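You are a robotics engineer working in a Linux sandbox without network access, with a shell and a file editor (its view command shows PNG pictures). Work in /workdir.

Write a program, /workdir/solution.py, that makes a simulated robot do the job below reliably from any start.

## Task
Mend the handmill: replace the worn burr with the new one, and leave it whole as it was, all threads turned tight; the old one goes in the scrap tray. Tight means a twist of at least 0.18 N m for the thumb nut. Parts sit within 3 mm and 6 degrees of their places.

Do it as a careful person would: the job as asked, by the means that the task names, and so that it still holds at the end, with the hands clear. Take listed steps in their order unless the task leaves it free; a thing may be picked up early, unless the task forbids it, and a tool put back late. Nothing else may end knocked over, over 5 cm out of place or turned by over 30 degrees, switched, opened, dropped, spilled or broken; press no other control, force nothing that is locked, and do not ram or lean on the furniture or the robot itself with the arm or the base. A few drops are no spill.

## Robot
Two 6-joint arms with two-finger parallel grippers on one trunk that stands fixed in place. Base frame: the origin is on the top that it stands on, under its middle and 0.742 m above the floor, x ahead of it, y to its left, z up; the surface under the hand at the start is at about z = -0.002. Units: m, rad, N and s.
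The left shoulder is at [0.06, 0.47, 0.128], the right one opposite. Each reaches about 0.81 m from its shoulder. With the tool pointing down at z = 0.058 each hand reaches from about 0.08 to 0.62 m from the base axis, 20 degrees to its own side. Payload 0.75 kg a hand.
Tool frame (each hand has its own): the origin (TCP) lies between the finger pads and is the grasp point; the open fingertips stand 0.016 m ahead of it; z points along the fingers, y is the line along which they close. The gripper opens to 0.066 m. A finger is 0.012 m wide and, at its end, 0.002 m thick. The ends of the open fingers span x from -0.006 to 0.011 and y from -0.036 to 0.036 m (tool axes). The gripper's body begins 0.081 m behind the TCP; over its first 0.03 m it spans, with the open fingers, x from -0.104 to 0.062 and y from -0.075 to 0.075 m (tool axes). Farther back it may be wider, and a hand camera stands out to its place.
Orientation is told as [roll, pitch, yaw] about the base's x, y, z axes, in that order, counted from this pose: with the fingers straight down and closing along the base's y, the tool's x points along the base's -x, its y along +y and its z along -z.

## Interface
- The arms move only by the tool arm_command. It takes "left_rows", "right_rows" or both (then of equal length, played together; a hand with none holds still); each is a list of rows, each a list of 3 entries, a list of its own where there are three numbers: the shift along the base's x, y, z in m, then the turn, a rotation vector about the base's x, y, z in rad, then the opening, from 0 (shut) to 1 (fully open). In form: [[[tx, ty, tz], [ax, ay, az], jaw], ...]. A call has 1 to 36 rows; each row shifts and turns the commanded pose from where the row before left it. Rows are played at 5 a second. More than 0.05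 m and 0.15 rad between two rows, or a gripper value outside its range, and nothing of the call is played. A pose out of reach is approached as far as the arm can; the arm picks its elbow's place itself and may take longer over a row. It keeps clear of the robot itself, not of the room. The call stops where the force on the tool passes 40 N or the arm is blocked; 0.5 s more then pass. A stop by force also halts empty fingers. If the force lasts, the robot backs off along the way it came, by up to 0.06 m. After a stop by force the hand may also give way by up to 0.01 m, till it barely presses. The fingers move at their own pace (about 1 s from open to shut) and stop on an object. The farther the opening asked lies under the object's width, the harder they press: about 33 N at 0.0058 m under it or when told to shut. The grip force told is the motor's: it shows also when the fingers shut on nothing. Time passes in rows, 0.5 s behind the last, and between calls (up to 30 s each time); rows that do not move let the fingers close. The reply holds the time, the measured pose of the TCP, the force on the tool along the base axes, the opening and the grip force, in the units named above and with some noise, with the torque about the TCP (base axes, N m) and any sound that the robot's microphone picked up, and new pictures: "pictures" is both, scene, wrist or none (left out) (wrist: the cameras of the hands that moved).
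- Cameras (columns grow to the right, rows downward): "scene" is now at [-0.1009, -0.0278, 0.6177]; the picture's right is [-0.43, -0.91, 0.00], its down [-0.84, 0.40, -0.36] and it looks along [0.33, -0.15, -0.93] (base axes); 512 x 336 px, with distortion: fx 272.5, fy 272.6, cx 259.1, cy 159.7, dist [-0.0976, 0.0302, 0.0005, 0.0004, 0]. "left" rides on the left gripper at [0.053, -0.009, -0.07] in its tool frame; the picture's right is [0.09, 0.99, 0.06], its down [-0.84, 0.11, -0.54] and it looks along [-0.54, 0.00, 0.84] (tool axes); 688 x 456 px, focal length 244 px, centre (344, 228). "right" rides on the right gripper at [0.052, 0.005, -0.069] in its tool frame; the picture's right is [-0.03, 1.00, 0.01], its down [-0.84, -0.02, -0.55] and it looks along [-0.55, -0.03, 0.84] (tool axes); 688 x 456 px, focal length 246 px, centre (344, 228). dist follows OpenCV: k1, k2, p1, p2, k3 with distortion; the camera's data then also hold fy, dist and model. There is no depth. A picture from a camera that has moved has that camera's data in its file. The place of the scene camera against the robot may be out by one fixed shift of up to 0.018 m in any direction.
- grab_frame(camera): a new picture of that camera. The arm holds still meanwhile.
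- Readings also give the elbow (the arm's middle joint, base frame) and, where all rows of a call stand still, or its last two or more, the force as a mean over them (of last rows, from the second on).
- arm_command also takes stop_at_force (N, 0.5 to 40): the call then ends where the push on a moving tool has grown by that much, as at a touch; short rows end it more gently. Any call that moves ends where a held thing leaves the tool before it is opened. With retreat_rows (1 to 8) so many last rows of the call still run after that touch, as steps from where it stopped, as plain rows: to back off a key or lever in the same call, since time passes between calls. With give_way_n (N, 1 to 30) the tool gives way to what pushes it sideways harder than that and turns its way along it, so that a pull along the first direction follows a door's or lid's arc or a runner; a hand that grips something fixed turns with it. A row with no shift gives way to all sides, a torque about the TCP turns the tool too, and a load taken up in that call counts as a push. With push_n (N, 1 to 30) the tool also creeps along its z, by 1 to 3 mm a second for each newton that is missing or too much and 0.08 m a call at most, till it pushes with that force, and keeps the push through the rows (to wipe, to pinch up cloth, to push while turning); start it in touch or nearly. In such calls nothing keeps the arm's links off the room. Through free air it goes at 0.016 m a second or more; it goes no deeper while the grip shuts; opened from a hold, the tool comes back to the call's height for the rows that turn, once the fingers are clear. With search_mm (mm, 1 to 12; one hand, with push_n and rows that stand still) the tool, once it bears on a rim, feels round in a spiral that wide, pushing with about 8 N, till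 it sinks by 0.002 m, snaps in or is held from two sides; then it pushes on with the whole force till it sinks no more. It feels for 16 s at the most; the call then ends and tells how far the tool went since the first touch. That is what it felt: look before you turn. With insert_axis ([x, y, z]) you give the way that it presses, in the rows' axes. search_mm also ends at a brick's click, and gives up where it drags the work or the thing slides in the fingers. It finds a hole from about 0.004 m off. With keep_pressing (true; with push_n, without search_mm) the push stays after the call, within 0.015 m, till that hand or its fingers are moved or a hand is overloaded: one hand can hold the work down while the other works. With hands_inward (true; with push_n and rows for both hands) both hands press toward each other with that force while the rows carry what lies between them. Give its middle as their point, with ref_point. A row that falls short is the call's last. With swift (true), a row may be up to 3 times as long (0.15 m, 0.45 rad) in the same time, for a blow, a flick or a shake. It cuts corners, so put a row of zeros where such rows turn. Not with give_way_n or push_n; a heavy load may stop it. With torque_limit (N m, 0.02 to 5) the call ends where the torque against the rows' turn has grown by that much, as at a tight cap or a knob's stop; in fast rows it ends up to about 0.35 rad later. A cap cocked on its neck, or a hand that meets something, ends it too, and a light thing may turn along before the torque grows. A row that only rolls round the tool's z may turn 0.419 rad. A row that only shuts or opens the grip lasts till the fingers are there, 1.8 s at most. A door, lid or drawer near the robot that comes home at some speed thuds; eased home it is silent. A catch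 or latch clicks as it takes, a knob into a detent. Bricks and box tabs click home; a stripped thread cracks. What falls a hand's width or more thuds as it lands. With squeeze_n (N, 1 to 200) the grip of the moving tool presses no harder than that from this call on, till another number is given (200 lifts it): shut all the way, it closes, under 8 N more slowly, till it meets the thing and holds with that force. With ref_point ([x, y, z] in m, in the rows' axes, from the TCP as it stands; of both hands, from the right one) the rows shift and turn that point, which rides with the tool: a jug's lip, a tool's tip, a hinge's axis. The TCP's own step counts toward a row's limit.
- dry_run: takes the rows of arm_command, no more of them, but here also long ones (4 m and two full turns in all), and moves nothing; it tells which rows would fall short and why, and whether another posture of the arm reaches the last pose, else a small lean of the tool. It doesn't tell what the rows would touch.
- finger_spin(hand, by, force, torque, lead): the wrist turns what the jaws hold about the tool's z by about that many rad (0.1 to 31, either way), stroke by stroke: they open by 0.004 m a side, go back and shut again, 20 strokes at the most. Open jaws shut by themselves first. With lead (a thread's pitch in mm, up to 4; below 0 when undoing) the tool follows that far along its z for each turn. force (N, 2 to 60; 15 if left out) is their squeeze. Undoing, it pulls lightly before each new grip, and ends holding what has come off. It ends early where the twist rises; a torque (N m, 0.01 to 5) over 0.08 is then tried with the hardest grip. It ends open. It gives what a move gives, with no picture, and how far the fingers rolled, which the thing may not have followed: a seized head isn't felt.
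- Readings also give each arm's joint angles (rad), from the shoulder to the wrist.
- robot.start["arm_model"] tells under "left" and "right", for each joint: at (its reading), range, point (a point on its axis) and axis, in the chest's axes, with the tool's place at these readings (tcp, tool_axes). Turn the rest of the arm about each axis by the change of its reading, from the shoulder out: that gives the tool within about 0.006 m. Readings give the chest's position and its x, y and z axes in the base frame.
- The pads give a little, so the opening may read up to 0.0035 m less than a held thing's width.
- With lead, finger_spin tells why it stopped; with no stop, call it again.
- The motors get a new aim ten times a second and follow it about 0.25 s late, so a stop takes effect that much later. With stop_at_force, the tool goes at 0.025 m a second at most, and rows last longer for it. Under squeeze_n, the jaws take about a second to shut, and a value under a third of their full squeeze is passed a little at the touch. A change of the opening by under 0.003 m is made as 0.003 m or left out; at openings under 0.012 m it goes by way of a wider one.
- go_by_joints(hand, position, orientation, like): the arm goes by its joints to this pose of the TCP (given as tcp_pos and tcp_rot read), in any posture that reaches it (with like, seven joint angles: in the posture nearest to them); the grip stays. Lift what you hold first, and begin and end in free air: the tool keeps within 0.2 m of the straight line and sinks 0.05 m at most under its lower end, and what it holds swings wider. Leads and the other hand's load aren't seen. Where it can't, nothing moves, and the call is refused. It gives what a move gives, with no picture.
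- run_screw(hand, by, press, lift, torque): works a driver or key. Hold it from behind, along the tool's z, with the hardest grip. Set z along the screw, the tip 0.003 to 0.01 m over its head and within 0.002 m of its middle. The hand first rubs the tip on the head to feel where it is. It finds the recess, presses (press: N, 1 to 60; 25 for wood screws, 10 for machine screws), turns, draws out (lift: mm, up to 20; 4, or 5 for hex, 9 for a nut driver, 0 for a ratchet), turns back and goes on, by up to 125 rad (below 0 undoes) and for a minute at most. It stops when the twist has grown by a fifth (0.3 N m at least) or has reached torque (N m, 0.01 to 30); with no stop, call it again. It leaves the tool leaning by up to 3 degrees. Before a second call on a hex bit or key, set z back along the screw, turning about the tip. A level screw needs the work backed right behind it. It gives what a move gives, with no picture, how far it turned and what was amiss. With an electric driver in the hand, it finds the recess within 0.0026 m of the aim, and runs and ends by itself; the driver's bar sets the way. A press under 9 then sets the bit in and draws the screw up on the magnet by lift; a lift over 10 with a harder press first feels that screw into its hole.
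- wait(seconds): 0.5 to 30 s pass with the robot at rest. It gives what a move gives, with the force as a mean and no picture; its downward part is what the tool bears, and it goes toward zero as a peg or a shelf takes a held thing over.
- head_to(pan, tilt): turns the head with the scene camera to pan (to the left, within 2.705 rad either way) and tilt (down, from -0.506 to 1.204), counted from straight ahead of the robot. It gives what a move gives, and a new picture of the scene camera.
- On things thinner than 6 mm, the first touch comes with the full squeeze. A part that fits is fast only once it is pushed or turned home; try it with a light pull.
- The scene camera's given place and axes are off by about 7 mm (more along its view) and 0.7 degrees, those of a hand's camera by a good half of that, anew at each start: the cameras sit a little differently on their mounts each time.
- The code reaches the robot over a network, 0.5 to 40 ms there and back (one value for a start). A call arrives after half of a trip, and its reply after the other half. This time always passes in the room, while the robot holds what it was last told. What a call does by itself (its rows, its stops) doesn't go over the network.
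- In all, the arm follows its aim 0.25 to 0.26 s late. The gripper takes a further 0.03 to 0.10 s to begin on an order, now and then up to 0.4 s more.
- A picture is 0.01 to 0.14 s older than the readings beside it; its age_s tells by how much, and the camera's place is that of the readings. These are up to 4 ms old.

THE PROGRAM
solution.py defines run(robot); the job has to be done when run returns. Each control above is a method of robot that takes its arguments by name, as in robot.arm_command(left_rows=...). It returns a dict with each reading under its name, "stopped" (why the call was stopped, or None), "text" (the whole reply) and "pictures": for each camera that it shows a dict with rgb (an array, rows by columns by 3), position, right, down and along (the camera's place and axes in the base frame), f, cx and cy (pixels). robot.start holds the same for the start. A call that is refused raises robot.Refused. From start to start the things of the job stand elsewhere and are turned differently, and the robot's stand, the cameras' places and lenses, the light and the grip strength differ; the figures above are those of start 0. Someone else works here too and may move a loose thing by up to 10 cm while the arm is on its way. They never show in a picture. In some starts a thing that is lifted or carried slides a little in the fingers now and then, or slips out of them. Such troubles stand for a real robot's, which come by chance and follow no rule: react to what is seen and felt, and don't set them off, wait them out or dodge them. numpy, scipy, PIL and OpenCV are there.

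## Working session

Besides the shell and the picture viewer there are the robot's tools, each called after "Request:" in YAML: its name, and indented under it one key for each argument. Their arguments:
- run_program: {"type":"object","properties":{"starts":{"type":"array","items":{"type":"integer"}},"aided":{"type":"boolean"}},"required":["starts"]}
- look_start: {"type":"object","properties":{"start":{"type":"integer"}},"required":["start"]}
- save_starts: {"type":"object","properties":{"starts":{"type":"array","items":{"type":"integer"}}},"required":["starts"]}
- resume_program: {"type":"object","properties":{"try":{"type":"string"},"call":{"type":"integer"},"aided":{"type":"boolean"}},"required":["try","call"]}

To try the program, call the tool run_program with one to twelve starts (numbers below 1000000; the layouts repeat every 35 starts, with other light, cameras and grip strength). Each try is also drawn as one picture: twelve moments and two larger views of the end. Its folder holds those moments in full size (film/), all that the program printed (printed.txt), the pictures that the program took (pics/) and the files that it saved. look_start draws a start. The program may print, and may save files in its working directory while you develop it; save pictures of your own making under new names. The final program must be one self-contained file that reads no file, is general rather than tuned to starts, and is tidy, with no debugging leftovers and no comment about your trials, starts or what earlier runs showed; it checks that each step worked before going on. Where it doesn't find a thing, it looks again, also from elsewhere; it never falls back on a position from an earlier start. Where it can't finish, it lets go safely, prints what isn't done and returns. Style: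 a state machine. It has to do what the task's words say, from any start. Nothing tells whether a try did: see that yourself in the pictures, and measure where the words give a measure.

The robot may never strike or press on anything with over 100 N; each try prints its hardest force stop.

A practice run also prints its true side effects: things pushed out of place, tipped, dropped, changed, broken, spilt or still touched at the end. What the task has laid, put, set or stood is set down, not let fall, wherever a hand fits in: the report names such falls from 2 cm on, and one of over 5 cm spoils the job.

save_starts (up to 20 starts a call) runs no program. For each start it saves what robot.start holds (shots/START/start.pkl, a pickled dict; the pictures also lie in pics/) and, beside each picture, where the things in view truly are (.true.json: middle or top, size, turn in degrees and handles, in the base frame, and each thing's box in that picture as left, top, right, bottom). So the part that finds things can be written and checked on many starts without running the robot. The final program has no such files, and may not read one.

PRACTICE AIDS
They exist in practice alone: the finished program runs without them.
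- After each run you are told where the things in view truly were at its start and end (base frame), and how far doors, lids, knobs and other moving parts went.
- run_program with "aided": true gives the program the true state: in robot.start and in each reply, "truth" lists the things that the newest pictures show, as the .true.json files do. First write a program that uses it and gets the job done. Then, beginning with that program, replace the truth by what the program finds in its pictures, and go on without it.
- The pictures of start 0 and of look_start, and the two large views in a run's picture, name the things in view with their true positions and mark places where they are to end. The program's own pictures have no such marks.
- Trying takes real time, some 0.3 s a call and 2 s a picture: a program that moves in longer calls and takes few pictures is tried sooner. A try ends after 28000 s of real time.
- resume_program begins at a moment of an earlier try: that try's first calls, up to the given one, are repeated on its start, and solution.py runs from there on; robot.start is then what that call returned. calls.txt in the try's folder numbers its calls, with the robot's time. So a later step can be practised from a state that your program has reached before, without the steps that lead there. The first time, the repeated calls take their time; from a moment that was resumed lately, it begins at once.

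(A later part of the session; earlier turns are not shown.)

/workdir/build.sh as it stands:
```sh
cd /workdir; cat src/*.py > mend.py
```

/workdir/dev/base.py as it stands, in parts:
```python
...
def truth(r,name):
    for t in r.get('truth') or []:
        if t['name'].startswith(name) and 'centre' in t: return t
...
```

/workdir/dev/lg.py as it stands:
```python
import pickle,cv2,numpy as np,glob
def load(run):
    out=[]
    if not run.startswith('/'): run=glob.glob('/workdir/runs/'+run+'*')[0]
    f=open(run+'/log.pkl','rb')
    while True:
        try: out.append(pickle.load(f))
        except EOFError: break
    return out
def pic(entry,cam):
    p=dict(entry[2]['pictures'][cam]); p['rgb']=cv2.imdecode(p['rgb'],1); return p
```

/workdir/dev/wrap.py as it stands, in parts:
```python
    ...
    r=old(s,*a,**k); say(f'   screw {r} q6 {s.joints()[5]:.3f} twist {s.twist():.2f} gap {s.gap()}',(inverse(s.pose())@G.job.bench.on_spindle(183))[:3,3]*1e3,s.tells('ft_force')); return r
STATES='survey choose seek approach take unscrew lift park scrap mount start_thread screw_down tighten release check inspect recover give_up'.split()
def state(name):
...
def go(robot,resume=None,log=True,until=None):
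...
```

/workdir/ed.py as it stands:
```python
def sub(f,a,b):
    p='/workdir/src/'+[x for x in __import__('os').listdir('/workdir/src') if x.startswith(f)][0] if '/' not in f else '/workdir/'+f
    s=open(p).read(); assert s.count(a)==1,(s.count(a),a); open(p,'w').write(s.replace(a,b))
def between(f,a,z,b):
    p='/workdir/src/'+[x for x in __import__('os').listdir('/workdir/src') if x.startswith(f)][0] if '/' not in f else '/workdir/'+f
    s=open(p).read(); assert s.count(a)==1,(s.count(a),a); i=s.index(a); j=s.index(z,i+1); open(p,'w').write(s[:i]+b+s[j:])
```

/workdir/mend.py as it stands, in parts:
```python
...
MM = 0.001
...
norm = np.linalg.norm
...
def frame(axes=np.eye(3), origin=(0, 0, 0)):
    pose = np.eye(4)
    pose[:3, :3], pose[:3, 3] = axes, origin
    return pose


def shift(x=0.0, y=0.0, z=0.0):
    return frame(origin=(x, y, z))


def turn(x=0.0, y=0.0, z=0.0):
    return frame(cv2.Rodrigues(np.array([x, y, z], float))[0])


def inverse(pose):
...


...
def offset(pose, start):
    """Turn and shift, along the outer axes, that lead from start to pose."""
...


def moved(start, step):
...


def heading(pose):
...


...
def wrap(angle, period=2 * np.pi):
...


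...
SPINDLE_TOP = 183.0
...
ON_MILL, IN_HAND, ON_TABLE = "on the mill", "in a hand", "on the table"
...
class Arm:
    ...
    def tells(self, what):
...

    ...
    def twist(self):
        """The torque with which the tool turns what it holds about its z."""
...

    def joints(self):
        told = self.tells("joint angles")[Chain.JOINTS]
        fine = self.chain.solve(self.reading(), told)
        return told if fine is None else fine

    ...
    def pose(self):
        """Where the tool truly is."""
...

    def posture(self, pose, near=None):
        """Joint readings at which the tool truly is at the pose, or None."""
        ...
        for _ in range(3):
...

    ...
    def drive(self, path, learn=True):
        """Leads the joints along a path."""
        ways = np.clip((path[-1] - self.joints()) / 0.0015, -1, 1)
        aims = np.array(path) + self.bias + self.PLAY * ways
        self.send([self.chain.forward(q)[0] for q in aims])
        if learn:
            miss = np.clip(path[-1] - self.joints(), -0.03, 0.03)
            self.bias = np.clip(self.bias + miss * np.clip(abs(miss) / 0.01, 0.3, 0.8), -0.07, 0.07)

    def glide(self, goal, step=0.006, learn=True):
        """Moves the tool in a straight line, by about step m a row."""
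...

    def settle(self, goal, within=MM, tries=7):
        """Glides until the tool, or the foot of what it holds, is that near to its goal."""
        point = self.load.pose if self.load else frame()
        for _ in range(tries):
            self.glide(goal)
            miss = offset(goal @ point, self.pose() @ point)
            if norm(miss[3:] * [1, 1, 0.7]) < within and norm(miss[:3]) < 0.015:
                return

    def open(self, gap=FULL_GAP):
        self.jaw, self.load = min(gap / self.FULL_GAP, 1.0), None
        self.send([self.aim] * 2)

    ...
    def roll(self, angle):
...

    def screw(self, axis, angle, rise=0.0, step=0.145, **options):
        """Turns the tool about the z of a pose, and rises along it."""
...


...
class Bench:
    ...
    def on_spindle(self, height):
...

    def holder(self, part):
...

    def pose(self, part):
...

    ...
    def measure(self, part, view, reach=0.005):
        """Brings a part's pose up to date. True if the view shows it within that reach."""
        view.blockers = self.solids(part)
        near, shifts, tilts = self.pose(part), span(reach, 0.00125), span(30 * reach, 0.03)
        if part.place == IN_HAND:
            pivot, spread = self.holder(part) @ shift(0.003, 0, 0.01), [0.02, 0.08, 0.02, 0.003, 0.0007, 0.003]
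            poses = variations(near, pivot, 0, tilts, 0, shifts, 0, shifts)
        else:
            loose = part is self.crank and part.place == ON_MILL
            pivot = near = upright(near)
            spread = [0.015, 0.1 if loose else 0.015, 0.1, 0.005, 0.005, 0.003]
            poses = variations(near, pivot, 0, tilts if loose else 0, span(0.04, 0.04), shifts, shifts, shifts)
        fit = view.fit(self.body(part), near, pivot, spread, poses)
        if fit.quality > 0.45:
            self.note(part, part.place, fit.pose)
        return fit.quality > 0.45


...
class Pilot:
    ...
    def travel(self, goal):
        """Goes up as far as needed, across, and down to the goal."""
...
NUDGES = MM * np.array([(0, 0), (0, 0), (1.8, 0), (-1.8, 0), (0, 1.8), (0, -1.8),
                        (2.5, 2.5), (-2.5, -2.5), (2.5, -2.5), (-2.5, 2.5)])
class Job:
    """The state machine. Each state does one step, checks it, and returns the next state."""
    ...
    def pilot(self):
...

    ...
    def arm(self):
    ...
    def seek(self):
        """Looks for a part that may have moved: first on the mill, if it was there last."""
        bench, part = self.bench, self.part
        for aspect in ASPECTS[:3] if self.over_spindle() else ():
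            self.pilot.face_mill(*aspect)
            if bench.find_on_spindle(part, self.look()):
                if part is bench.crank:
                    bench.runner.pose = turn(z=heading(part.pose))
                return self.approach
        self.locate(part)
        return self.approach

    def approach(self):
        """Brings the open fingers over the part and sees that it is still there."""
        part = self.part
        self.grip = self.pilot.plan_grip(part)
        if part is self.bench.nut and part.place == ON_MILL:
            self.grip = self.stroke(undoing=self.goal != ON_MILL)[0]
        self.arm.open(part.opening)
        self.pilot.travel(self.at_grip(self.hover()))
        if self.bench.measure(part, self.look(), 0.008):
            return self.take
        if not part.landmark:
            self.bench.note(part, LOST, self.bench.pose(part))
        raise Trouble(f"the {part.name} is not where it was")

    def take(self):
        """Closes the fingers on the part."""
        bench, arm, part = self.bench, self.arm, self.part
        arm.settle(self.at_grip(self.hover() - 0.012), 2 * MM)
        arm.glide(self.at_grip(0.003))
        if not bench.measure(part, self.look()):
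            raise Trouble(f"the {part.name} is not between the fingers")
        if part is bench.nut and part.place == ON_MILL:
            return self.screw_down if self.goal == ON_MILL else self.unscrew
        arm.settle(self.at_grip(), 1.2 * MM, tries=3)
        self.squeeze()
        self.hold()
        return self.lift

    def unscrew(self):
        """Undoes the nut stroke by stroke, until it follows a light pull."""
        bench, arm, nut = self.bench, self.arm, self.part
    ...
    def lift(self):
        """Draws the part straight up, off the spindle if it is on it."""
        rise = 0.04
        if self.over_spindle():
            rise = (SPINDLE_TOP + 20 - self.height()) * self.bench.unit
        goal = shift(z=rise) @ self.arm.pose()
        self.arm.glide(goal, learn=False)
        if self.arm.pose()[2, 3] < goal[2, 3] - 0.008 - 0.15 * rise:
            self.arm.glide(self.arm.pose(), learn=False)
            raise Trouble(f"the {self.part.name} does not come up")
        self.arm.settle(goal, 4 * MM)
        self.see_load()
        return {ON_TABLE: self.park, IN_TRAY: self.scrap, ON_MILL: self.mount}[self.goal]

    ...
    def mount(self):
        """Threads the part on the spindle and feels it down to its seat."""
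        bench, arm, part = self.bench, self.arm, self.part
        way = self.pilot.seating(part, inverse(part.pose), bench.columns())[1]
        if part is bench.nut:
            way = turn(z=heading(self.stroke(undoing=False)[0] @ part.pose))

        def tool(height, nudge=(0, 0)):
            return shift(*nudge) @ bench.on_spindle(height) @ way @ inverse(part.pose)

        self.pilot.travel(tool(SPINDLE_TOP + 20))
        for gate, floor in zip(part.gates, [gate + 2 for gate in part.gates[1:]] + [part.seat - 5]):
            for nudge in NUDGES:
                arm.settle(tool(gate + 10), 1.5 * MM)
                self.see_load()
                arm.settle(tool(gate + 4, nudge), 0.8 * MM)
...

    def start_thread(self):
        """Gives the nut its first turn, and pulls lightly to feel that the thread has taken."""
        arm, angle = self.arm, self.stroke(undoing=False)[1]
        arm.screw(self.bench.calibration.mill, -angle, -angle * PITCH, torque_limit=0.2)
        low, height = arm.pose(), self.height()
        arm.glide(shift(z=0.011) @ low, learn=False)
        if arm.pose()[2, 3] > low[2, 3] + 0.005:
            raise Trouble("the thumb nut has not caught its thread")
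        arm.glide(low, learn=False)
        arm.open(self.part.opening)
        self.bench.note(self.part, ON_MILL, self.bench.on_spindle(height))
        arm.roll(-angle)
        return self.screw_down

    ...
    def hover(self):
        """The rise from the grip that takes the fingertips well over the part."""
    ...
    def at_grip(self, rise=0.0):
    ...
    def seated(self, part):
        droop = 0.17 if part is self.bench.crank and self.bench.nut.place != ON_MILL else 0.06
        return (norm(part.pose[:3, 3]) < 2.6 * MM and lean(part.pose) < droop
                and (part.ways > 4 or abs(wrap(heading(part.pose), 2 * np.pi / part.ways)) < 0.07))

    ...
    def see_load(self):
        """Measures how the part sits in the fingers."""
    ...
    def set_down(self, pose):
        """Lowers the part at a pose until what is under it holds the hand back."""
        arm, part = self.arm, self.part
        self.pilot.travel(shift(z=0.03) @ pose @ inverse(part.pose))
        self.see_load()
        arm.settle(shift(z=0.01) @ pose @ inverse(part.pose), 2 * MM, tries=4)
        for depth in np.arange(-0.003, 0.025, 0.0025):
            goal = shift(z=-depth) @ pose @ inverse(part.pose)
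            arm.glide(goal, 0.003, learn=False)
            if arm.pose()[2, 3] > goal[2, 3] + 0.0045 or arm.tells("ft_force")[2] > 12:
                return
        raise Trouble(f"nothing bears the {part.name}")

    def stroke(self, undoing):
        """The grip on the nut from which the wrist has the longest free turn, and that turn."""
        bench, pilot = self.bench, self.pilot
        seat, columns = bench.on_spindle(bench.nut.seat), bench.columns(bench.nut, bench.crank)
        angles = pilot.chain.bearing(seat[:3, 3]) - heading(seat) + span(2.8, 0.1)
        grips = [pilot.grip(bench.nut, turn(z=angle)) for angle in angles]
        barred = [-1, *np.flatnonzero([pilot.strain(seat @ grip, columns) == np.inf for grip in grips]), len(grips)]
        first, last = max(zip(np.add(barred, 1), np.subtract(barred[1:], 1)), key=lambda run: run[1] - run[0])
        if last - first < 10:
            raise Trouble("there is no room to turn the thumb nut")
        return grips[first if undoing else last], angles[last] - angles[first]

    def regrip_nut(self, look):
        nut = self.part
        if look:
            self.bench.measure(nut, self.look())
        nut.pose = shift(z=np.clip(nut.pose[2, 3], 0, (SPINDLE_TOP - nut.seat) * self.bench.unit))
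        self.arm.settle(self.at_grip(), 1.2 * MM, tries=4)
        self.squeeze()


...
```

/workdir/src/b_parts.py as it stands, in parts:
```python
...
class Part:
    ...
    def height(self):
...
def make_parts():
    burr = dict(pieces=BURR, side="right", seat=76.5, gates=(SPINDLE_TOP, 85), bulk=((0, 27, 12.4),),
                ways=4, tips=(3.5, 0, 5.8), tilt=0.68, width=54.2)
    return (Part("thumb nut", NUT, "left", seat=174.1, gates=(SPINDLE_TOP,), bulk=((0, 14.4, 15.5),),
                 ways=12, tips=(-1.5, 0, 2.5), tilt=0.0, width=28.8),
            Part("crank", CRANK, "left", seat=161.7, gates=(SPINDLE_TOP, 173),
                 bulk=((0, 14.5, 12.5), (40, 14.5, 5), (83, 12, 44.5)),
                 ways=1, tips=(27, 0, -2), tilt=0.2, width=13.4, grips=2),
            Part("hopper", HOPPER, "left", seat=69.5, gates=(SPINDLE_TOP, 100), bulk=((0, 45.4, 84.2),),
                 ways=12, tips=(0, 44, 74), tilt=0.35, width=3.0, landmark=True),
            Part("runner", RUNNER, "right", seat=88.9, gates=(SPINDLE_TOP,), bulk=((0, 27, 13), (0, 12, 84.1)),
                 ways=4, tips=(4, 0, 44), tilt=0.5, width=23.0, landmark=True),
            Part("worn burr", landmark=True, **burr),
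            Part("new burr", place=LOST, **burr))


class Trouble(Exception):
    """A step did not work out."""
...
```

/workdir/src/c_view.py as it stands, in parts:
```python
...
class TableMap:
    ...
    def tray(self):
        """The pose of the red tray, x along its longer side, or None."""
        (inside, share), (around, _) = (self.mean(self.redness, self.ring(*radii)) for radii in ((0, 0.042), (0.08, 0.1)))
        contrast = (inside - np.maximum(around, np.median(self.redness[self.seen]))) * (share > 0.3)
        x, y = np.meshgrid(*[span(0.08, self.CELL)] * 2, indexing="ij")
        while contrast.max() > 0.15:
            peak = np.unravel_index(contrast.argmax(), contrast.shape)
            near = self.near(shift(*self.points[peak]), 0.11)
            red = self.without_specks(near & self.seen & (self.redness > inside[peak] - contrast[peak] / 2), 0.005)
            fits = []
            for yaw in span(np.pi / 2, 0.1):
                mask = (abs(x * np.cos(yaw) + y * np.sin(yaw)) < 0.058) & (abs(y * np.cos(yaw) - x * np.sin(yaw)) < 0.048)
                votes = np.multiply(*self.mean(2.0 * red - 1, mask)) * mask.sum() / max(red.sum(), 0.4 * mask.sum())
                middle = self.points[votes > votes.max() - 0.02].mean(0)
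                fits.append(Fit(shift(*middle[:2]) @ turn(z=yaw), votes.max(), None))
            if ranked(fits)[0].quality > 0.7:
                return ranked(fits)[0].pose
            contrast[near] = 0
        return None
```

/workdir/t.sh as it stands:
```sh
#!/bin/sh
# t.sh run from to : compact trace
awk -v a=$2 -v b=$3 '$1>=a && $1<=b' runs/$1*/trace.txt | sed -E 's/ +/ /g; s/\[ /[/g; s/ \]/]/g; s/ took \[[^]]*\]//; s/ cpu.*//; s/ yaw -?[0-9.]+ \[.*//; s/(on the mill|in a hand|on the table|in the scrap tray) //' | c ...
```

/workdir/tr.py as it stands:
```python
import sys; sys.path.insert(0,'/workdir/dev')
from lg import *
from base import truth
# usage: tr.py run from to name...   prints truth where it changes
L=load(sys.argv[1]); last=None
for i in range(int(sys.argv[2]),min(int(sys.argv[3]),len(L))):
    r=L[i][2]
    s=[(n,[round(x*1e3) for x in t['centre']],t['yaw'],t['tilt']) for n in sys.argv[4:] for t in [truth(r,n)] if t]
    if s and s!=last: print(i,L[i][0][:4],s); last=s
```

```bash
cd /workdir && grep -E "^[0-9]+ MOUNT" runs/022_start5/trace.txt | awk '{printf "%s %s %s, ",$1,$2,$3}'; echo; ./t.sh 022_start5 255 405 | grep -v " mill " | sed -n '/MOUNT new/,$p' | grep -vE "CHOOSE|RELEASE|CHECK|LIFT|TAKE" | sed -E 's/ d \[[^]]*\]//'
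```

```text
266 MOUNT new, 315 MOUNT runner, 347 MOUNT hopper, 
266 MOUNT new burr clock 503.7
271 settle 1 [0.4 -3.2 0.6 -0.4 0.2 -0.1]
272 new burr q0.60 [9.7 -0. 16.7] r[158.1 32.7 -36.4] ERR [-0.2 0.1 -1.3] yaw 0 tilt 0/0
278 settle 6 [-2. 0.9 4.1 -0.4 -0.3 0.1]
279 push [2.5 -5.4 2.8 0.5 1.4 2.4] F [0. 1.8 0.1] h 174.5
281 settle 2 [4.8 -3.8 3.2 -0.2 0.5 0.8]
282 new burr q0.66 [9.8 -0.1 16.6] r[158.2 32.7 -36.5] ERR [0.3 -0.2 -0.4] yaw -1 tilt 0/0
287 settle 5 [2.2 1.6 -3.9 0.4 0.2 -0.5]
288 push [12.3 -6.5 -1.8 1. 1.1 5.7] F [-1.2 -4.5 7.1] h 79.9
289 push [13.1 -8.2 2.7 0.9 1.2 7.8] F [-1.1 -6.4 6.9] h 79.6
290 new burr q0.58 [8.6 -0.2 18.9] r[153.8 37.4 -39.] ERR [1.9 2.7 -2.1] yaw -2 tilt 5/3
291 push [23.1 -7.7 0.6 2.4 3. 11.6] F [0. -1.6 4.4] h 79.6
292 new burr q0.66 [8.9 -0.1 18.6] r[152.3 38.9 -39.8] ERR [2.6 3.3 -2.3] yaw -2 tilt 1/2
293 push [27.3 -13.1 0.6 2.6 3.4 14.8] F [-3.8 -9.4 11.1] h 77.9
294 new burr q0.59 [6.9 -0.8 24.] r[145.1 45.5 -45.] ERR [7.1 8.8 -4.7] yaw -3 tilt 7/5
295 push [4.4 -0.3 -2. 0.3 0.2 0.6] F [-0.7 -2.5 -0.9] h 76.6
298 new burr q0.81 [0.2 -0. -1.2] r[0.2 0.2 1.6] ERR [-0.1 0.8 -1.3] yaw -0 tilt 0/0
298 APPROACH runner clock 549.7
303 runner q0.81 [338. -164.5 -2.4] r[-0. -0.3 -115.8] ERR [-0.2 0.4 -1.1] yaw 0 tilt 0/0
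305 settle 2 [-5.7 -0.3 4.6 -0.1 -1.1 -1.]
307 runner q0.77 [337.7 -164.6 -1.8] r[-0.1 -0.3 -115.7] ERR [-0.4 0.2 -0.6] yaw 0 tilt 0/0
310 settle 3 [-8. 1.7 -1. -0.2 -1.5 -1.4]
311 shut 0.0221 32.5
312 push [-14.5 6.8 -2.8 -1.1 -2.8 -6.5] F [0.5 0. -6.7] h 33.5
314 settle 2 [-4.1 6.3 -5.9 -0.5 -0.9 -2.4]
315 runner q0.77 [26.9 -0.3 50.7] r[-179.9 28.4 -0.2] ERR [0.1 0.1 -0.7] yaw -0 tilt 0/0
315 MOUNT runner clock 574.6
321 settle 3 [3. 0.5 5.5 -0.6 0.9 -0.6]
322 runner q0.73 [26.8 -0.2 50.7] r[-179.7 28.3 0.4] ERR [0.6 0.8 0.4] yaw -1 tilt 0/0
323 settle 1 [-0.9 -3.6 -3. -0. 0.2 0.]
324 push [1.1 -3.6 0.6 -0.6 -0.3 0.7] F [1.7 7.8 -0.7] h 172.7
325 push [17.2 -8.1 4.2 0. -0.8 8.6] F [0.4 1.4 -0.1] h 92.8
326 runner q0.73 [27.2 -0.1 50.5] r[-179.8 28.9 0.4] ERR [0.3 0.8 0.4] yaw -1 tilt 0/0
327 push [17. -3.9 4.9 -0.3 0.7 9.2] F [1.8 1.3 5.2] h 89.3
328 runner q0.72 [27.8 0.1 50.1] r[-180. 29.8 0.5] ERR [1. 0.8 0.2] yaw -1 tilt 0/0
329 push [2.1 0.8 3.7 -0.2 -0.1 -0.] F [2.7 4.4 -3.] h 89.3
332 runner q0.72 [-0.7 -0.3 -0.6] r[0.1 -0.2 1.1] ERR [0.7 0.9 -0.8] yaw -1 tilt 0/0
334 APPROACH hopper clock 608.0
338 hopper q0.84 [145.9 269.3 0.1] r[-0.1 0.1 -99.6] ERR [2.5 0.9 1.4] yaw 2 tilt 0/0
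339 settle 1 [2.2 3.4 -6.7 0.3 -0.3 -0.2]
341 hopper q0.80 [146.1 269.4 0.1] r[0.1 0.2 -99.5] ERR [2.6 1. 1.5] yaw 2 tilt 0/0
342 settle 1 [2.5 4. 5.2 0.5 -0.2 0.2]
343 shut 0.0022 33.0
344 push [0.7 -3.6 -8.2 -2.8 3.6 -3.3] F [0.8 -0.8 -5.6] h 38.7
346 settle 2 [4. 2.6 -1.1 -0.1 0.4 -0.6]
347 hopper q0.88 [32.5 -38.9 83.9] r[172. -17.9 -147.6] ERR [2.4 0.5 0.9] yaw 8 tilt 2/2
347 MOUNT hopper clock 623.8
351 settle 2 [-2.1 -0.6 -3.3 -0.3 -0.7 0.2]
352 hopper q0.88 [32.5 -38.4 84.] r[172.3 -18. -147.6] ERR [-0. 0.5 0.1] yaw 8 tilt 0/0
354 settle 2 [-0.4 -2.4 -0.9 0.1 -0.2 -0.5]
355 push [-1.3 -0.6 -0.7 0.3 -0.9 -0.2] F [3.1 -6.2 0.1] h 171.8
358 settle 3 [-1.1 -0.6 -4.7 -0.1 -0.3 -0.3]
359 hopper q0.85 [32.8 -37.7 84.1] r[172.7 -18.3 -147.5] ERR [-0. 0.2 -0.] yaw 9 tilt 1/1
366 settle 7 [-5.7 3.2 -1.4 -0.9 -0.8 0.8]
367 push [-5.1 2.2 -1.1 -0.5 0.2 1.1] F [0.7 -1.1 -0.2] h 90.3
368 push [-11.1 -3.3 2.1 1.2 -1.1 5.] F [1.2 0.7 6.4] h 69.7
369 hopper q0.83 [34.3 -37.7 83.3] r[172.1 -19.1 -147.3] ERR [0.8 0.3 0.5] yaw 9 tilt 0/0
370 push [-0. -0. 0. 0. 0.1 0.] F [0.4 -0.8 0.1] h 70.1
373 hopper q0.83 [0.6 0.6 0.1] r[0.1 -0. -0.] ERR [0.4 0.4 0.1] yaw 9 tilt 0/0
373 APPROACH crank clock 656.4
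378 crank q0.88 [54.1 231.4 -1.2] r[0. -0.2 -118.9] ERR [0.9 1.2 -0.1] yaw 0 tilt 0/0
379 settle 1 [-0.6 7.7 0.3 -0.3 -1.6 0.5]
381 crank q0.81 [54.1 231.4 -1.] r[-0. -0.2 -119.] ERR [0.8 1.1 0.2] yaw -0 tilt 0/0
383 ! ['stopped in row 2 (left hand): the force on the tool passed its limit at 54 N (the readings are from after the stop); the commanded pose is now
383 RECOVER crank clock 671.8
385 push [5.7 -12.1 -21.1 1.8 -1.4 -0.6] F [0.3 0.5 -3.2] h 0.0
385 APPROACH crank clock 674.5
388 crank q0.87 [54.2 231.8 -0.8] r[0.2 -0. -119.] ERR [0.8 1.5 0.2] yaw 0 tilt 0/0
391 settle 3 [4.5 -5.6 -2.5 0.8 0.2 -1.9]
393 crank q0.81 [54.1 231.5 -1.] r[-0. -0.4 -118.9] ERR [1. 1.3 0.3] yaw 0 tilt 0/0
395 ! ['stopped in row 2 (left hand): the force on the tool passed its limit at 46 N (the readings are from after the stop); the commanded pose is now
395 RECOVER crank clock 684.7
397 push [6.9 -4.9 -8.1 0.2 1.2 -6.2] F [0.3 -0.1 -3.] h -0.0
397 APPROACH crank clock 687.4
401 crank q0.88 [54.2 231.7 -0.8] r[-0.1 -0.2 -118.9] ERR [1. 1.4 0.3] yaw 0 tilt 0/0
404 settle 3 [-2.4 4.2 4.9 -0.3 0.1 -0.9]
```

```bash
cd /workdir
cat > /tmp/e.py <<'E'
import sys; sys.path.insert(0,'/workdir')
from ed import *
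sub('b','ways=12, tips=(-1.5, 0, 2.5)','ways=12, tips=(-1.5, 0, 3.5)')
sub('b','tips=(27, 0, -2), tilt=0.2','tips=(27, 0, -2), tilt=0.1')
sub('b','seat=69.5, gates=(SPINDLE_TOP, 100)','seat=69.5, gates=(SPINDLE_TOP, 98, 78)')
sub('b','seat=88.9, gates=(SPINDLE_TOP,)','seat=88.9, gates=(SPINDLE_TOP, 97)')
sub('e',"pivot, spread = self.holder(part) @ shift(0.003, 0, 0.01), [0.02, 0.08, 0.02, 0.003, 0.0007, 0.003]",
 "pivot = self.holder(part) @ shift(0.003, 0, 0.01) @ turn(y=part.tilt)\n            spread = [0.015, 0.06, 0.06, 0.003, 0.0007, 0.003]")
sub('d',"        if learn:\n            miss","        if learn and not self.borne():\n            miss")
sub('d',"    def joints(self):","    def borne(self):\n        \"\"\"Whether the tool is pushed up by more than the joints' friction could feign.\"\"\"\n        return self.tells(\"ft_force\")[2] > 12\n\n    def joints(self):")
between('d',"    def settle(","    def open(",'''    def settle(self, goal, within=1.2 * MM, height=1.7 * MM):
        """Glides until the tool, or the foot of what it holds, is that near to its goal."""
        point = self.load.pose if self.load else frame()
        for _ in range(7):
            self.glide(goal)
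            miss = offset(goal @ point, self.pose() @ point)
            if self.borne() or norm(miss[3:] / [within, within, height]) < 1 and norm(miss[:3]) < 0.015:
                return

    def touch_down(self, start):
        """Lowers the tool in small steps from a pose until something holds it back, and eases off."""
        self.settle(start, height=2.5 * MM)
        for depth in np.arange(0.005, 0.035, 0.0025):
            self.glide(shift(z=-depth) @ start, 0.003, learn=False)
            if self.borne() or self.pose()[2, 3] > start[2, 3] - depth + 0.005:
                return self.glide(self.pose(), learn=False)
        raise Trouble(f"the {self.side} hand feels nothing under it")

    def wiggle(self, goal):
        """Presses the load toward a goal of the tool, circling and twisting less and less."""
        foot, q = goal @ self.load.pose, self.joints()
        path = [self.posture(moved(foot, share * np.array([0, 0, 0.06 * np.sin(0.7 * row), 0.004 * np.cos(row),
                                                           0.004 * np.sin(row), 0])) @ inverse(self.load.pose), q)
                for row, share in enumerate(np.linspace(1, 0, 20))]
        self.drive([q for q in path if q is not None], learn=False)

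''')
sub('f',"        arm.settle(self.at_grip(), 1.2 * MM, tries=3)\n","""        if part.tips[2] < 0 and part.place != ON_MILL:
            arm.touch_down(self.at_grip(0.009))
        else:
            arm.settle(self.at_grip())
""")
sub('f',"arm.settle(self.at_grip(self.hover() - 0.012), 2 * MM)\n        arm.glide(self.at_grip(0.003))","arm.settle(self.at_grip(self.hover() - 0.012), 2 * MM, 4 * MM)\n        arm.glide(self.at_grip(0.008))")
sub('f',"self.arm.settle(goal, 4 * MM)","self.arm.settle(goal, 6 * MM, 6 * MM)")
sub('f',"self.arm.settle(self.at_grip(), 1.2 * MM, tries=4)","self.arm.settle(self.at_grip())")
between('f',"        arm.settle(shift(z=0.01) @ pose","    def stroke","        arm.touch_down(shift(z=0.01) @ pose @ inverse(part.pose))\n\n")
between('f',"        def tool(height, nudge","    def start_thread",'''        if part is bench.crank:
            way = turn(z=wrap(heading(bench.runner.pose), np.pi / 2))

        def tool(height, nudge=(0, 0)):
            return shift(*nudge) @ bench.on_spindle(height) @ way @ inverse(part.pose)

        self.pilot.travel(tool(SPINDLE_TOP + 20))
        for gate in part.gates:
            for nudge in NUDGES:
                arm.settle(tool(gate + 10), 1.5 * MM, 3 * MM)
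                self.see_load()
                arm.settle(tool(gate + 4, nudge), 0.8 * MM, 3 * MM)
                if part is bench.nut:
                    arm.glide(tool(gate - 7, NUDGES[self.troubles]), 0.003, learn=False)
                    return self.start_thread
                arm.glide(tool(gate - 12, nudge), 0.003, learn=False)
                if self.height() > gate - 5:
                    arm.wiggle(tool(gate - 12, nudge))
                if self.height() < gate - 4.5:
                    break
                arm.glide(shift(z=0.008) @ arm.pose(), learn=False)
            else:
                raise Trouble(f"the {part.name} does not go on")
        if self.height() > part.seat + 1.5:
            arm.wiggle(tool(part.seat - 5))
        return self.align if part is bench.crank else self.release

    def align(self):
        """Turns the crank to point the way it did."""
        for _ in range(3):
            askew = heading(inverse(self.bench.calibration.mill) @ self.bench.pose(self.part))
            if abs(askew) > 0.015:
                self.arm.screw(self.bench.calibration.mill, -askew, step=0.05)
        return self.release

''')
sub('f',"@ part.pose))\n\n        if part is bench.crank","@ part.pose))\n        if part is bench.crank")
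sub('f',"(part.ways > 4 or abs(wrap(heading(part.pose), 2 * np.pi / part.ways)) < 0.07))","(part not in (self.bench.new, self.bench.crank)\n                     or abs(wrap(heading(part.pose), 2 * np.pi / part.ways)) < 0.07))")
sub('dev/wrap.py',"mount start_thread","mount align start_thread")
sub('c',"* (share > 0.3)\n","* (share > 0.3)\n        contrast[self.points[..., 0] < -0.03] = 0\n")
E
python3 /tmp/e.py && sh build.sh && cat > solution.py <<'E'
import sys; sys.path.insert(0,'/workdir/dev')
import wrap
def run(robot): wrap.go(robot,resume=('022_start0',234))
E
```

```text
(no output)
```

Request:
resume_program:
  try: "022_start0"
  call: 234
  aided: true

```text
start 0: the program ran to its end; ended at 888 s after 264 calls; force stops 0; side effects: none; picture: runs/023_start0/film.png
truly, at the start (base frame, m): new burr middle [0.119, -0.178, 0.005], turned -20.0 degrees; runner with its shaft middle [0.205, 0.031, 0.129], turned -94.0 degrees; brass hopper middle [0.205, 0.031, 0.11], turned -94.0 degrees; crank middle [0.203, -0.01, 0.18], turned -94.0 degrees; thumb nut middle [0.205, 0.031, 0.181], turned -42.0 degrees; scrap tray top [0.039, -0.295, 0.002], turned -98.0 degrees; leaflet middle [0.471, 0.281, 0.127], turned -105.0 degrees; sealed herb jar middle [0.525, -0.231, 0.072], turned -132.0 degrees; sealed herb jar middle [0.537, -0.362, 0.072], turned -65.0 degrees; scrap tray middle [0.039, -0.295, 0.009], turned -98.0 degrees
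truly, at the end (base frame, m): runner with its shaft middle [0.206, 0.031, 0.129], turned -94.0 degrees; brass hopper middle [0.206, 0.031, 0.11], turned -103.0 degrees; crank middle [0.202, -0.009, 0.182], turned -95.0 degrees; thumb nut middle [0.205, 0.031, 0.18], turned -45.0 degrees; worn burr middle [0.036, -0.293, 0.008], turned -164.0 degrees; scrap tray top [0.039, -0.295, 0.002], turned -98.0 degrees; leaflet middle [0.471, 0.281, 0.127], turned -105.0 degrees; scrap tray middle [0.039, -0.295, 0.009], turned -98.0 degrees; sealed herb jar middle [0.537, -0.362, 0.072], turned -65.0 degrees; sealed herb jar middle [0.525, -0.231, 0.072], turned -132.0 degrees; sealed herb jar middle [0.536, -0.525, 0.072], turned -113.0 degrees
twist 2.8129 0.231 0.0278
twist 2.802 0.253 0.0278
twist 2.7903 0.264 0.0278
twist 2.781 0.265 0.0278
twist 2.7692 0.294 0.0278
twist 2.7599 0.264 0.0278
twist 2.7436 0.354 0.0278
twist 2.7363 0.303 0.0278
twist 2.7181 0.324 0.0278
twist 2.7109 0.314 0.0278
twist 2.6957 0.363 0.0278
twist 2.6903 0.294 0.0278
twist 2.6741 0.403 0.0278
The handmill is mended.
```

```bash
cd /workdir && ./t.sh 023_start0 0 405 | grep -v " mill " | grep -vE "CHOOSE|RELEASE|CHECK|LIFT|TAKE" | sed -E 's/ d \[[^]]*\]//' | awk '/MOUNT new/,/APPROACH runner/; /APPROACH crank/,0'; python3 tr.py 023_start0 195 300 thumb crank | tail -32
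```

```text
14 MOUNT new burr clock 473.7
19 settle 1 [3.7 2.1 3.6 -0.8 -0.4 -0.5]
20 new burr q0.62 [9.4 -0.1 17.8] r[158.5 32.8 -36.3] ERR [-0.4 -0.3 -1.2] yaw 1 tilt 0/0
23 settle 3 [-2. 5.4 -0.6 -0.4 -0.2 -0.8]
24 push [2.1 2.4 5. 0.1 1.3 1.7] F [0. 0.3 0.5] h 172.7
25 settle 1 [4.5 -4.4 4. 0.6 0.4 1.5]
26 new burr q0.58 [9.5 -0.2 17.5] r[158.8 32.9 -36.1] ERR [-0.2 -0.3 -0.8] yaw 1 tilt 0/0
28 settle 2 [-0.4 -1.1 -1. 0.1 -0.5 -0.4]
29 push [2. 0.2 3.1 -0.5 0.2 2.6] F [-0.6 -2.9 5.5] h 75.6
30 push [-3.1 -2.5 5.9 -0.2 -0.1 -0.1] F [0.7 -1.6 -0.6] h 75.5
33 new burr q0.71 [-0.3 -0.8 -1.] r[0.1 0.2 0.7] ERR [-0.8 -0.7 -0.8] yaw -0 tilt 0/0
33 APPROACH runner clock 507.9
118 APPROACH crank clock 624.5
123 crank q0.87 [189.6 191.7 -2.2] r[0.2 0.1 -19.4] ERR [-0. -0.3 -0.4] yaw -0 tilt 0/0
124 settle 1 [1.7 -3.5 12.6 1. -1.2 0.2]
126 crank q0.86 [189.5 191.8 -2.3] r[0.4 -0.1 -19.5] ERR [-0.2 -0.4 -0.3] yaw -1 tilt 0/0
127 settle 1 [2.2 0.5 -0.4 0.1 -0.3 -1.3]
128 push [-2.2 -3.2 -5.7 0.1 -0.2 0.1] F [0.4 -0.9 2.1] h -0.2
129 push [-0.3 -0.7 -3.6 0.1 -0. 0.7] F [-1.1 0.5 4.1] h -0.2
130 push [-0.3 -0.7 -2.6 0.1 -0.2 3.1] F [-2.8 1.3 12.5] h -0.2
131 push [-0.6 -1.9 -0. 0. 0.2 0.1] F [-0.6 -1.4 5.2] h -0.2
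132 shut 0.0125 32.8
133 push [8.3 3.6 -0.3 -1.6 3.5 -2.2] F [0.1 -0.4 -3.9] h 37.8
134 settle 1 [8. 5.8 -0.4 -1.4 2.7 -2.]
135 crank q0.83 [30.8 0.1 13.1] r[-179.7 -5.6 -179.9] ERR [-0.1 -1.2 0.5] yaw 0 tilt 1/0
135 MOUNT crank clock 646.7
140 settle 2 [-3. 3.7 -0.4 0.2 -1.3 -0.8]
141 crank q0.83 [30.9 0.1 13.] r[-179.8 -5.6 180.] ERR [-0.5 -0.1 0.7] yaw 0 tilt 0/0
142 settle 1 [3.3 -0.2 2.4 0.7 -0.2 -0.1]
143 push [1.2 -2. 4.5 0.3 -0.3 -0.4] F [4. -7.2 1.4] h 170.6
145 settle 2 [1.3 -0.1 2.4 -0.1 0.3 1.7]
146 crank q0.84 [30.9 0.1 12.9] r[-179.8 -5.7 180.] ERR [-0.8 -0.5 0.2] yaw 0 tilt 0/0
153 settle 7 [-2.3 -0.4 -1.1 -0.5 0.2 1.5]
154 push [-4.3 -1.2 0.9 0.2 -0.6 1.2] F [0.9 -1. 1.7] h 162.0
154 ALIGN crank clock 672.6
155 push [0. 0. -0. -0. 0. -0.1] F [-0.7 3.2 -2.8] h 161.9
158 crank q0.88 [-0.4 0.4 1.6] r[0.5 6.6 -0.2] ERR [-0.8 0.2 0.1] yaw -0 tilt 7/6
158 APPROACH thumb nut clock 677.8
162 thumb nut q0.75 [101.7 176.3 -3.5] r[-0.1 0.3 59.9] ERR [0.4 -0.3 -1.1] yaw 4 tilt 0/0
164 settle 2 [-3.6 -3.1 -2.6 0.2 -1.7 1.]
166 thumb nut q0.79 [101.7 176.3 -2.8] r[0.1 0. 59.9] ERR [0.4 -0.4 -0.4] yaw 4 tilt 0/0
167 settle 1 [-0.9 -1.5 -2.5 0.1 -0.3 -0.3]
168 shut 0.0278 33.4
169 push [9.5 -2.5 1. 0.2 3.7 -2.3] F [0.4 0.2 -3.7] h 37.0
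170 settle 1 [9. -1.7 3. -0.2 3.6 -2.3]
171 thumb nut q0.71 [2.7 0.1 17.8] r[-179.9 -0.9 150.] ERR [-0.6 -0.2 0.2] yaw 4 tilt 0/0
171 MOUNT thumb nut clock 699.7
175 settle 1 [1.6 -2.1 2. 1.3 -0.4 -0.2]
176 thumb nut q0.74 [2.4 0.1 18.] r[-180. -0.8 150.] ERR [-0.7 -0.4 -0.3] yaw 4 tilt 0/1
177 settle 1 [4.4 0.3 -0.2 0.5 -0.5 -0.4]
178 push [-12.8 -4.4 -1.2 -0.4 -0.1 6.] F [2.6 -5.9 5.3] h 182.1
178 START_THREAD thumb nut clock 712.2
180 screw False q6 -2.770 twist 0.08 gap 0.0276 [2.7 -0.4 15.6] [-1. 1. -5.7]
181 push [8.8 9.8 -3. 0.1 -0. -10.9] F [-1.1 2.3 -14.4] h 180.7
182 push [-7.5 2.9 1.9 -0. 0.1 0.1] F [2. -7.8 0.9] h 180.7
184 SCREW_DOWN thumb nut clock 727.7
185 thumb nut q0.80 [1.2 0.1 7.5] r[0.4 -0.4 -0.] ERR [-0. -1.1 0.6] yaw -5 tilt 1/0
187 settle 2 [1.4 2.9 0.5 -0.6 0.8 0.]
188 shut 0.0278 33.1
190 screw False q6 -2.776 twist 0.07 gap 0.0278 [3.5 -0.2 15.8] [-0.6 2.8 0.2]
193 settle 1 [-3.7 -2. 0.5 0.4 -0.2 1.1]
194 shut 0.0271 33.2
196 screw False q6 -2.772 twist 0.10 gap 0.0271 [3.2 -0.2 15.4] [-3.1 3.3 0.3]
199 settle 1 [-0.7 -2. -3.5 0.4 0.4 0.9]
200 shut 0.0276 33.3
202 screw False q6 -2.775 twist 0.06 gap 0.0276 [4.2 -0.3 14.8] [-0.8 2.6 -0.4]
205 thumb nut q0.77 [1.6 0. 4.8] r[0. -0.3 -0.] ERR [-0.1 -1.6 0.9] yaw -3 tilt 0/0
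207 settle 2 [2.7 -0.2 3.2 0.7 -0. 0.7]
208 shut 0.0278 32.8
210 screw False q6 -2.767 twist 0.07 gap 0.0278 [3.1 -0.3 12.9] [-2.8 4.9 0.8]
215 settle 3 [-0.3 1.9 1.1 -0.3 -0.4 -0.4]
216 shut 0.0274 32.7
218 screw False q6 -2.777 twist 0.06 gap 0.0271 [3.4 -0.2 11.2] [0.5 -0.4 -0.6]
224 settle 4 [1.7 -0.1 1.2 -0.1 0.2 -0.1]
225 shut 0.0276 32.7
227 screw False q6 -2.778 twist 0.04 gap 0.0276 [3.8 -0.1 10.5] [-2.2 6.7 0.9]
230 thumb nut q0.76 [1.6 0. 2.] r[0.1 -0.1 -0.] ERR [-0.1 -1.6 1.] yaw -3 tilt 0/0
232 settle 2 [-0.1 0.1 -1.4 0.1 -0.3 0.4]
233 shut 0.0278 33.2
234 ! ['stopped in row 31 (left hand): the torque grew by the amount asked; the commanded pose is now the measured one']
234 screw True q6 -1.483 twist -0.22 gap 0.0281 [3.7 -0.4 11.2] [0.9 -2.1 3.8]
236 TIGHTEN thumb nut clock 858.1
237 thumb nut q0.74 [2. -0.1 1.6] r[0.1 0.1 -0.] ERR [-0.3 -2. 1.6] yaw 3 tilt 0/0
244 settle 7 [1.3 1.7 1.8 0.3 0.6 0.2]
245 shut 0.0278 32.9
246 screw False q6 2.813 twist 0.23 gap 0.0278 [2.6 0.3 11.8] [-1.1 4.3 -0.3]
247 screw False q6 2.802 twist 0.25 gap 0.0278 [2.6 0.3 11.8] [0.1 3.4 -0.1]
248 screw False q6 2.790 twist 0.26 gap 0.0278 [2.6 0.3 11.8] [-0.5 2.7 -0.3]
249 screw False q6 2.781 twist 0.27 gap 0.0278 [2.6 0.4 11.8] [0.8 2.5 -1.]
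250 screw False q6 2.769 twist 0.29 gap 0.0278 [2.7 0.4 11.8] [0.5 2.6 0.4]
251 screw False q6 2.760 twist 0.26 gap 0.0278 [2.7 0.4 11.8] [0.6 1.9 0.7]
252 screw False q6 2.744 twist 0.35 gap 0.0278 [2.7 0.4 11.7] [0.2 1.4 -0.7]
253 screw False q6 2.736 twist 0.30 gap 0.0278 [2.7 0.5 11.7] [0.4 2.2 -0.5]
254 screw False q6 2.718 twist 0.32 gap 0.0278 [2.7 0.4 11.7] [0. 2.1 0.]
255 screw False q6 2.711 twist 0.31 gap 0.0278 [2.7 0.5 11.7] [-0.5 2.8 0.6]
256 screw False q6 2.696 twist 0.36 gap 0.0278 [2.7 0.5 11.7] [0.4 3.5 0.7]
257 screw False q6 2.690 twist 0.29 gap 0.0278 [2.8 0.1 11.7] [0. 1.6 -1.2]
258 screw False q6 2.674 twist 0.40 gap 0.0278 [2.8 0. 11.7] [0.6 2.2 -0.1]
259 push [-0. 0. -2. -0. 0. -0.] F [-0.1 1.3 0.3] h 175.7
262 thumb nut q0.72 [2.1 0. 1.5] r[-0.1 -0.2 -0.] ERR [-0.1 -2.1 1.5] yaw 11 tilt 0/0
262 INSPECT thumb nut clock 880.1
264 END
195 arm_ [('thumb', [205, 31, 185], 77.0, 0), ('crank', [203, -11, 179], -94.0, 6)]
196 arm_ [('thumb', [205, 31, 185], 53.0, 0), ('crank', [203, -11, 179], -94.0, 6)]
197 arm_ [('thumb', [205, 31, 185], 52.0, 0), ('crank', [203, -11, 179], -94.0, 6)]
201 arm_ [('thumb', [205, 31, 184], 114.0, 0), ('crank', [203, -11, 179], -94.0, 6)]
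202 arm_ [('thumb', [205, 31, 184], 89.0, 0), ('crank', [203, -11, 179], -94.0, 6)]
209 arm_ [('thumb', [205, 31, 183], 154.0, 0), ('crank', [203, -11, 179], -94.0, 6)]
210 arm_ [('thumb', [205, 31, 183], 129.0, 0), ('crank', [203, -11, 179], -94.0, 6)]
216 arm_ [('thumb', [205, 31, 183], 130.0, 0), ('crank', [203, -11, 179], -94.0, 6)]
217 arm_ [('thumb', [205, 31, 182], -163.0, 0), ('crank', [203, -10, 179], -95.0, 5)]
218 arm_ [('thumb', [205, 31, 182], 172.0, 0), ('crank', [203, -10, 179], -94.0, 5)]
226 arm_ [('thumb', [205, 31, 181], -126.0, 0), ('crank', [202, -9, 181], -95.0, 3)]
227 arm_ [('thumb', [205, 31, 181], -151.0, 0), ('crank', [203, -9, 181], -95.0, 2)]
234 arm_ [('thumb', [205, 31, 180], -37.0, 0), ('crank', [203, -9, 182], -95.0, 0)]
248 arm_ [('thumb', [205, 31, 180], -38.0, 0), ('crank', [203, -9, 182], -95.0, 0)]
249 arm_ [('thumb', [205, 31, 180], -38.0, 0), ('crank', [202, -9, 182], -95.0, 0)]
250 arm_ [('thumb', [205, 31, 180], -39.0, 0), ('crank', [202, -9, 182], -95.0, 0)]
251 arm_ [('thumb', [205, 31, 180], -40.0, 0), ('crank', [202, -9, 182], -95.0, 0)]
252 arm_ [('thumb', [205, 31, 180], -41.0, 0), ('crank', [202, -9, 182], -95.0, 0)]
254 arm_ [('thumb', [205, 31, 180], -42.0, 0), ('crank', [202, -9, 182], -95.0, 0)]
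256 arm_ [('thumb', [205, 31, 180], -43.0, 0), ('crank', [202, -9, 182], -95.0, 0)]
257 arm_ [('thumb', [205, 31, 180], -44.0, 0), ('crank', [202, -9, 182], -95.0, 0)]
259 arm_ [('thumb', [205, 31, 180], -45.0, 0), ('crank', [202, -9, 182], -95.0, 0)]
```

```bash
cd /workdir && ls runs | tr '\n' ' '; for r in runs/01[0-9]*; do echo $r $(grep -ci "torque" $r/printed.txt) $(grep -c "torque_limit" $r/solution.py); done; grep -h "thumb nut" truth_all.txt | awk '{print $9}' | tr '\n' ' '; echo; grep -h "brass" truth_all.txt | awk '{print $9}' | tr '\n' ' '; echo;  grep -h " crank" truth_all.txt | awk '{print $9}' | tr '\n' ' '
```

```text
003_start0 004_start0 005_start0 006_start0 007_start0 008_start0 009_start0 010_start0 011_start0 011_start1 011_start2 012_start0 013_start0 014_start0 015_start0 016_start0 017_start0 018_start0 019_start0 020_start0 020_start5 021_start0 021_start5 022_start0 022_start5 023_start0 runs/010_start0 0 0
runs/011_start0 0 0
runs/011_start1 0 0
runs/011_start2 0 0
runs/012_start0 0 0
runs/013_start0 0 0
runs/014_start0 0 0
runs/015_start0 0 0
runs/016_start0 0 0
runs/017_start0 0 0
runs/018_start0 0 0
runs/019_start0 1 1
-42.0 -83.0 164.0 -85.0 -26.0 -94.0 106.0 -23.0 -86.0 -128.0 -85.0 -89.0 -87.0 1.0 11.0 -84.0 -83.0 144.0 -81.0 -93.0 -84.0 160.0 -85.0 22.0 51.0 56.0 -149.0 -178.0 -94.0 -86.0 -95.0 -95.0 177.0 62.0 89.0 
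-94.0 -83.0 -91.0 -85.0 -96.0 -94.0 -86.0 -95.0 -86.0 -87.0 -85.0 -89.0 -87.0 -86.0 -90.0 -84.0 -86.0 -92.0 -92.0 -93.0 -84.0 -86.0 -85.0 -96.0 -90.0 -95.0 -92.0 -84.0 -94.0 -85.0 -95.0 -95.0 -92.0 -91.0 -91.0 
4 0 2 0 4 0 5 4 0 3 0 0 0 4 1 0 3 2 6 0 0 6 0 4 1 1 6 6 0 6 0 0 6 2 2 
```

```bash
cd /workdir && head -3 runs/023_start0/calls.txt | cut -c1-150; tail -2 runs/023_start0/calls.txt | cut -c1-150; grep -E "UNSCREW" runs/022_start5/trace.txt; tail -22 runs/019_start0/printed.txt | cut -c1-200
cat > solution.py <<'E'
import sys; sys.path.insert(0,'/workdir/dev')
import wrap
from wrap import *
def test(s):
    arm,b=s.arm,s.bench
    def steps(n,a):
        out=[]
        for i in range(n):
            arm.screw(b.calibration.mill,a); r=b.link.readings; t=truth(r,'thumb'); c=truth(r,'crank')
            out.append(f"{np.degrees(arm.joints()[5]):.0f}/{t['yaw']:.0f}/{c['yaw']:.0f}:{arm.twist():.2f}")
        print(' '.join(out))
    g,a=s.stroke(True); s.grip=turn(z=a/2)@g; arm.roll(-a/2)
    s.regrip_nut(True)
    steps(8,-0.02); steps(25,0.02); steps(15,0.1); steps(15,-0.1); steps(35,-0.02)
Job.test=test
def run(robot): wrap.go(robot,resume=('022_start5',40,'test'))
E
```

```text
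1 1.6 s head_to
2 7.0 s arm_command
3 9.8 s arm_command
497 881.8 s arm_command
498 887.9 s arm_command
41 UNSCREW thumb nut clock 112.5 cpu 34 wall 100
1 pic left
    T thumb [0.207, 0.027, 0.201] 91.0 1 [0.193, 0.209]
2 pic right
11 above [205.9  30.3 210.2] [0.206, 0.03, 0.194] -120.0 1 crank -94.0 7 [2.0, -5.6, 0.8] -0.02 q6 2.637 lag 0.004 0.0271 
12 down [204.9  30.7 203.8] [0.205, 0.031, 0.188] -120.0 0 crank -94.0 7 [1.2, -4.0, 7.3] -0.01 q6 2.637 lag 0.007 0.0271 
13 pic right
14 roll [205.3  31.6 202.1] [0.205, 0.031, 0.187] -55.0 0 crank -94.0 7 [-1.8, 2.6, -3.1] 0.07 q6 -2.566 lag -0.006 0.0271 
21 roll [205.8  31.  203.2] [0.205, 0.031, 0.186] 7.0 0 crank -94.0 7 [-2.4, 4.5, -0.8] 0.06 q6 -2.569 lag -0.003 0.0271 
26 roll [205.   31.6 202.5] [0.205, 0.031, 0.185] 66.0 0 crank -94.0 7 [-2.6, 4.9, 0.1] 0.08 q6 -2.566 lag -0.005 0.0271 
32 roll [206.   30.9 198.2] [0.205, 0.031, 0.184] 127.0 0 crank -94.0 7 [-1.6, 2.8, -0.4] 0.05 q6 -2.564 lag -0.008 0.0271 
38 roll [206.   31.  197.9] [0.205, 0.031, 0.183] -173.0 0 crank -94.0 7 [-2.0, 1.2, -1.4] 0.1 q6 -2.567 lag -0.003 0.0271 
43 roll [206.3  30.4 197. ] [0.205, 0.031, 0.182] -113.0 0 crank -94.0 6 [-1.3, 2.0, -0.9] 0.1 q6 -2.571 lag -0.001 0.0271 
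48 roll [206.5  30.2 195.7] [0.205, 0.031, 0.181] -52.0 0 crank -94.0 4 [-1.4, 2.1, -1.0] 0.08 q6 -2.569 lag -0.004 0.0271 
53 roll [204.8  31.9 194. ] [0.205, 0.031, 0.18] 7.0 0 crank -95.0 1 [-1.2, 3.5, -0.1] 0.09 q6 -2.564 lag -0.007 0.0271 
59 roll [196.3  36.1 195.5] [0.205, 0.031, 0.18] -92.0 0 crank -95.0 0 [-5.2, 8.0, 2.3] -0.14 q6 0.822 lag 0.000 0.0238 stopped in row 7 (left hand): the torque grew by the amount asked; the commanded
60 more [189.9  40.6 196.4] [0.205, 0.031, 0.18] -92.0 0 crank -95.0 0 [-1.0, 1.5, -0.8] -0.04 q6 0.827 lag 0.000 0.0 stopped in row 1 (left hand): the held thing left the tool; the commanded pose is 
61 more [189.9  40.6 196.4] [0.205, 0.031, 0.18] -92.0 0 crank -95.0 0 [0.4, 0.2, 0.1] 0.07 q6 0.815 lag -0.008 0.0 
62 more [189.9  40.6 196.4] [0.205, 0.031, 0.18] -92.0 0 crank -95.0 0 [-0.8, 0.6, 0.0] -0.01 q6 0.794 lag -0.007 0.0 
63 more [189.9  40.6 196.4] [0.205, 0.031, 0.18] -92.0 0 crank -95.0 0 [0.0, 0.2, 0.5] 0.03 q6 0.773 lag -0.006 0.0 
64 pic right
```

Request:
resume_program:
  try: "022_start5"
  call: 40
  aided: true

```text
start 5: the program crashed; ended at 113 s after 0 calls; force stops 0; side effects: none; picture: runs/024_start5/film.png
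truly, at the start (base frame, m): new burr middle [0.148, -0.167, 0.005], turned 56.0 degrees; runner with its shaft middle [0.2, 0.046, 0.127], turned -94.0 degrees; brass hopper middle [0.2, 0.046, 0.108], turned -94.0 degrees; crank middle [0.197, 0.007, 0.179], turned -94.0 degrees; thumb nut middle [0.2, 0.046, 0.176], turned -94.0 degrees; scrap tray top [0.076, -0.285, 0.003], turned -89.0 degrees; sealed herb jar middle [0.527, -0.231, 0.07], turned -117.0 degrees; leaflet middle [0.469, 0.243, 0.14], turned -77.0 degrees; sealed herb jar middle [0.51, -0.351, 0.07], turned -49.0 degrees; scrap tray middle [0.076, -0.285, 0.01], turned -89.0 degrees; sealed herb jar middle [0.508, -0.472, 0.07], turned -106.0 degrees
truly, at the end (base frame, m): new burr middle [0.148, -0.167, 0.005], turned 56.0 degrees; runner with its shaft middle [0.2, 0.046, 0.127], turned -94.0 degrees; brass hopper middle [0.2, 0.046, 0.108], turned -94.0 degrees; crank middle [0.197, 0.007, 0.179], turned -94.0 degrees; thumb nut middle [0.2, 0.046, 0.176], turned -94.0 degrees; scrap tray top [0.076, -0.285, 0.003], turned -89.0 degrees; leaflet middle [0.469, 0.243, 0.14], turned -77.0 degrees; scrap tray middle [0.076, -0.285, 0.01], turned -89.0 degrees; sealed herb jar middle [0.51, -0.351, 0.07], turned -49.0 degrees; sealed herb jar middle [0.508, -0.472, 0.07], turned -106.0 degrees; sealed herb jar middle [0.527, -0.231, 0.07], turned -117.0 degrees
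Traceback (most recent call last):
  File "solution.py", line 16, in run
    def run(robot): wrap.go(robot,resume=('022_start5',40,'test'))
                    ^^^^^^^
AttributeError: 'function' object has no attribute 'go'
```

```bash
cd /workdir && sed -i "s/wrap.go(robot,resume=('022_start5',40/go(robot,resume=('022_start5',41/" solution.py
```

```text
(no output)
```

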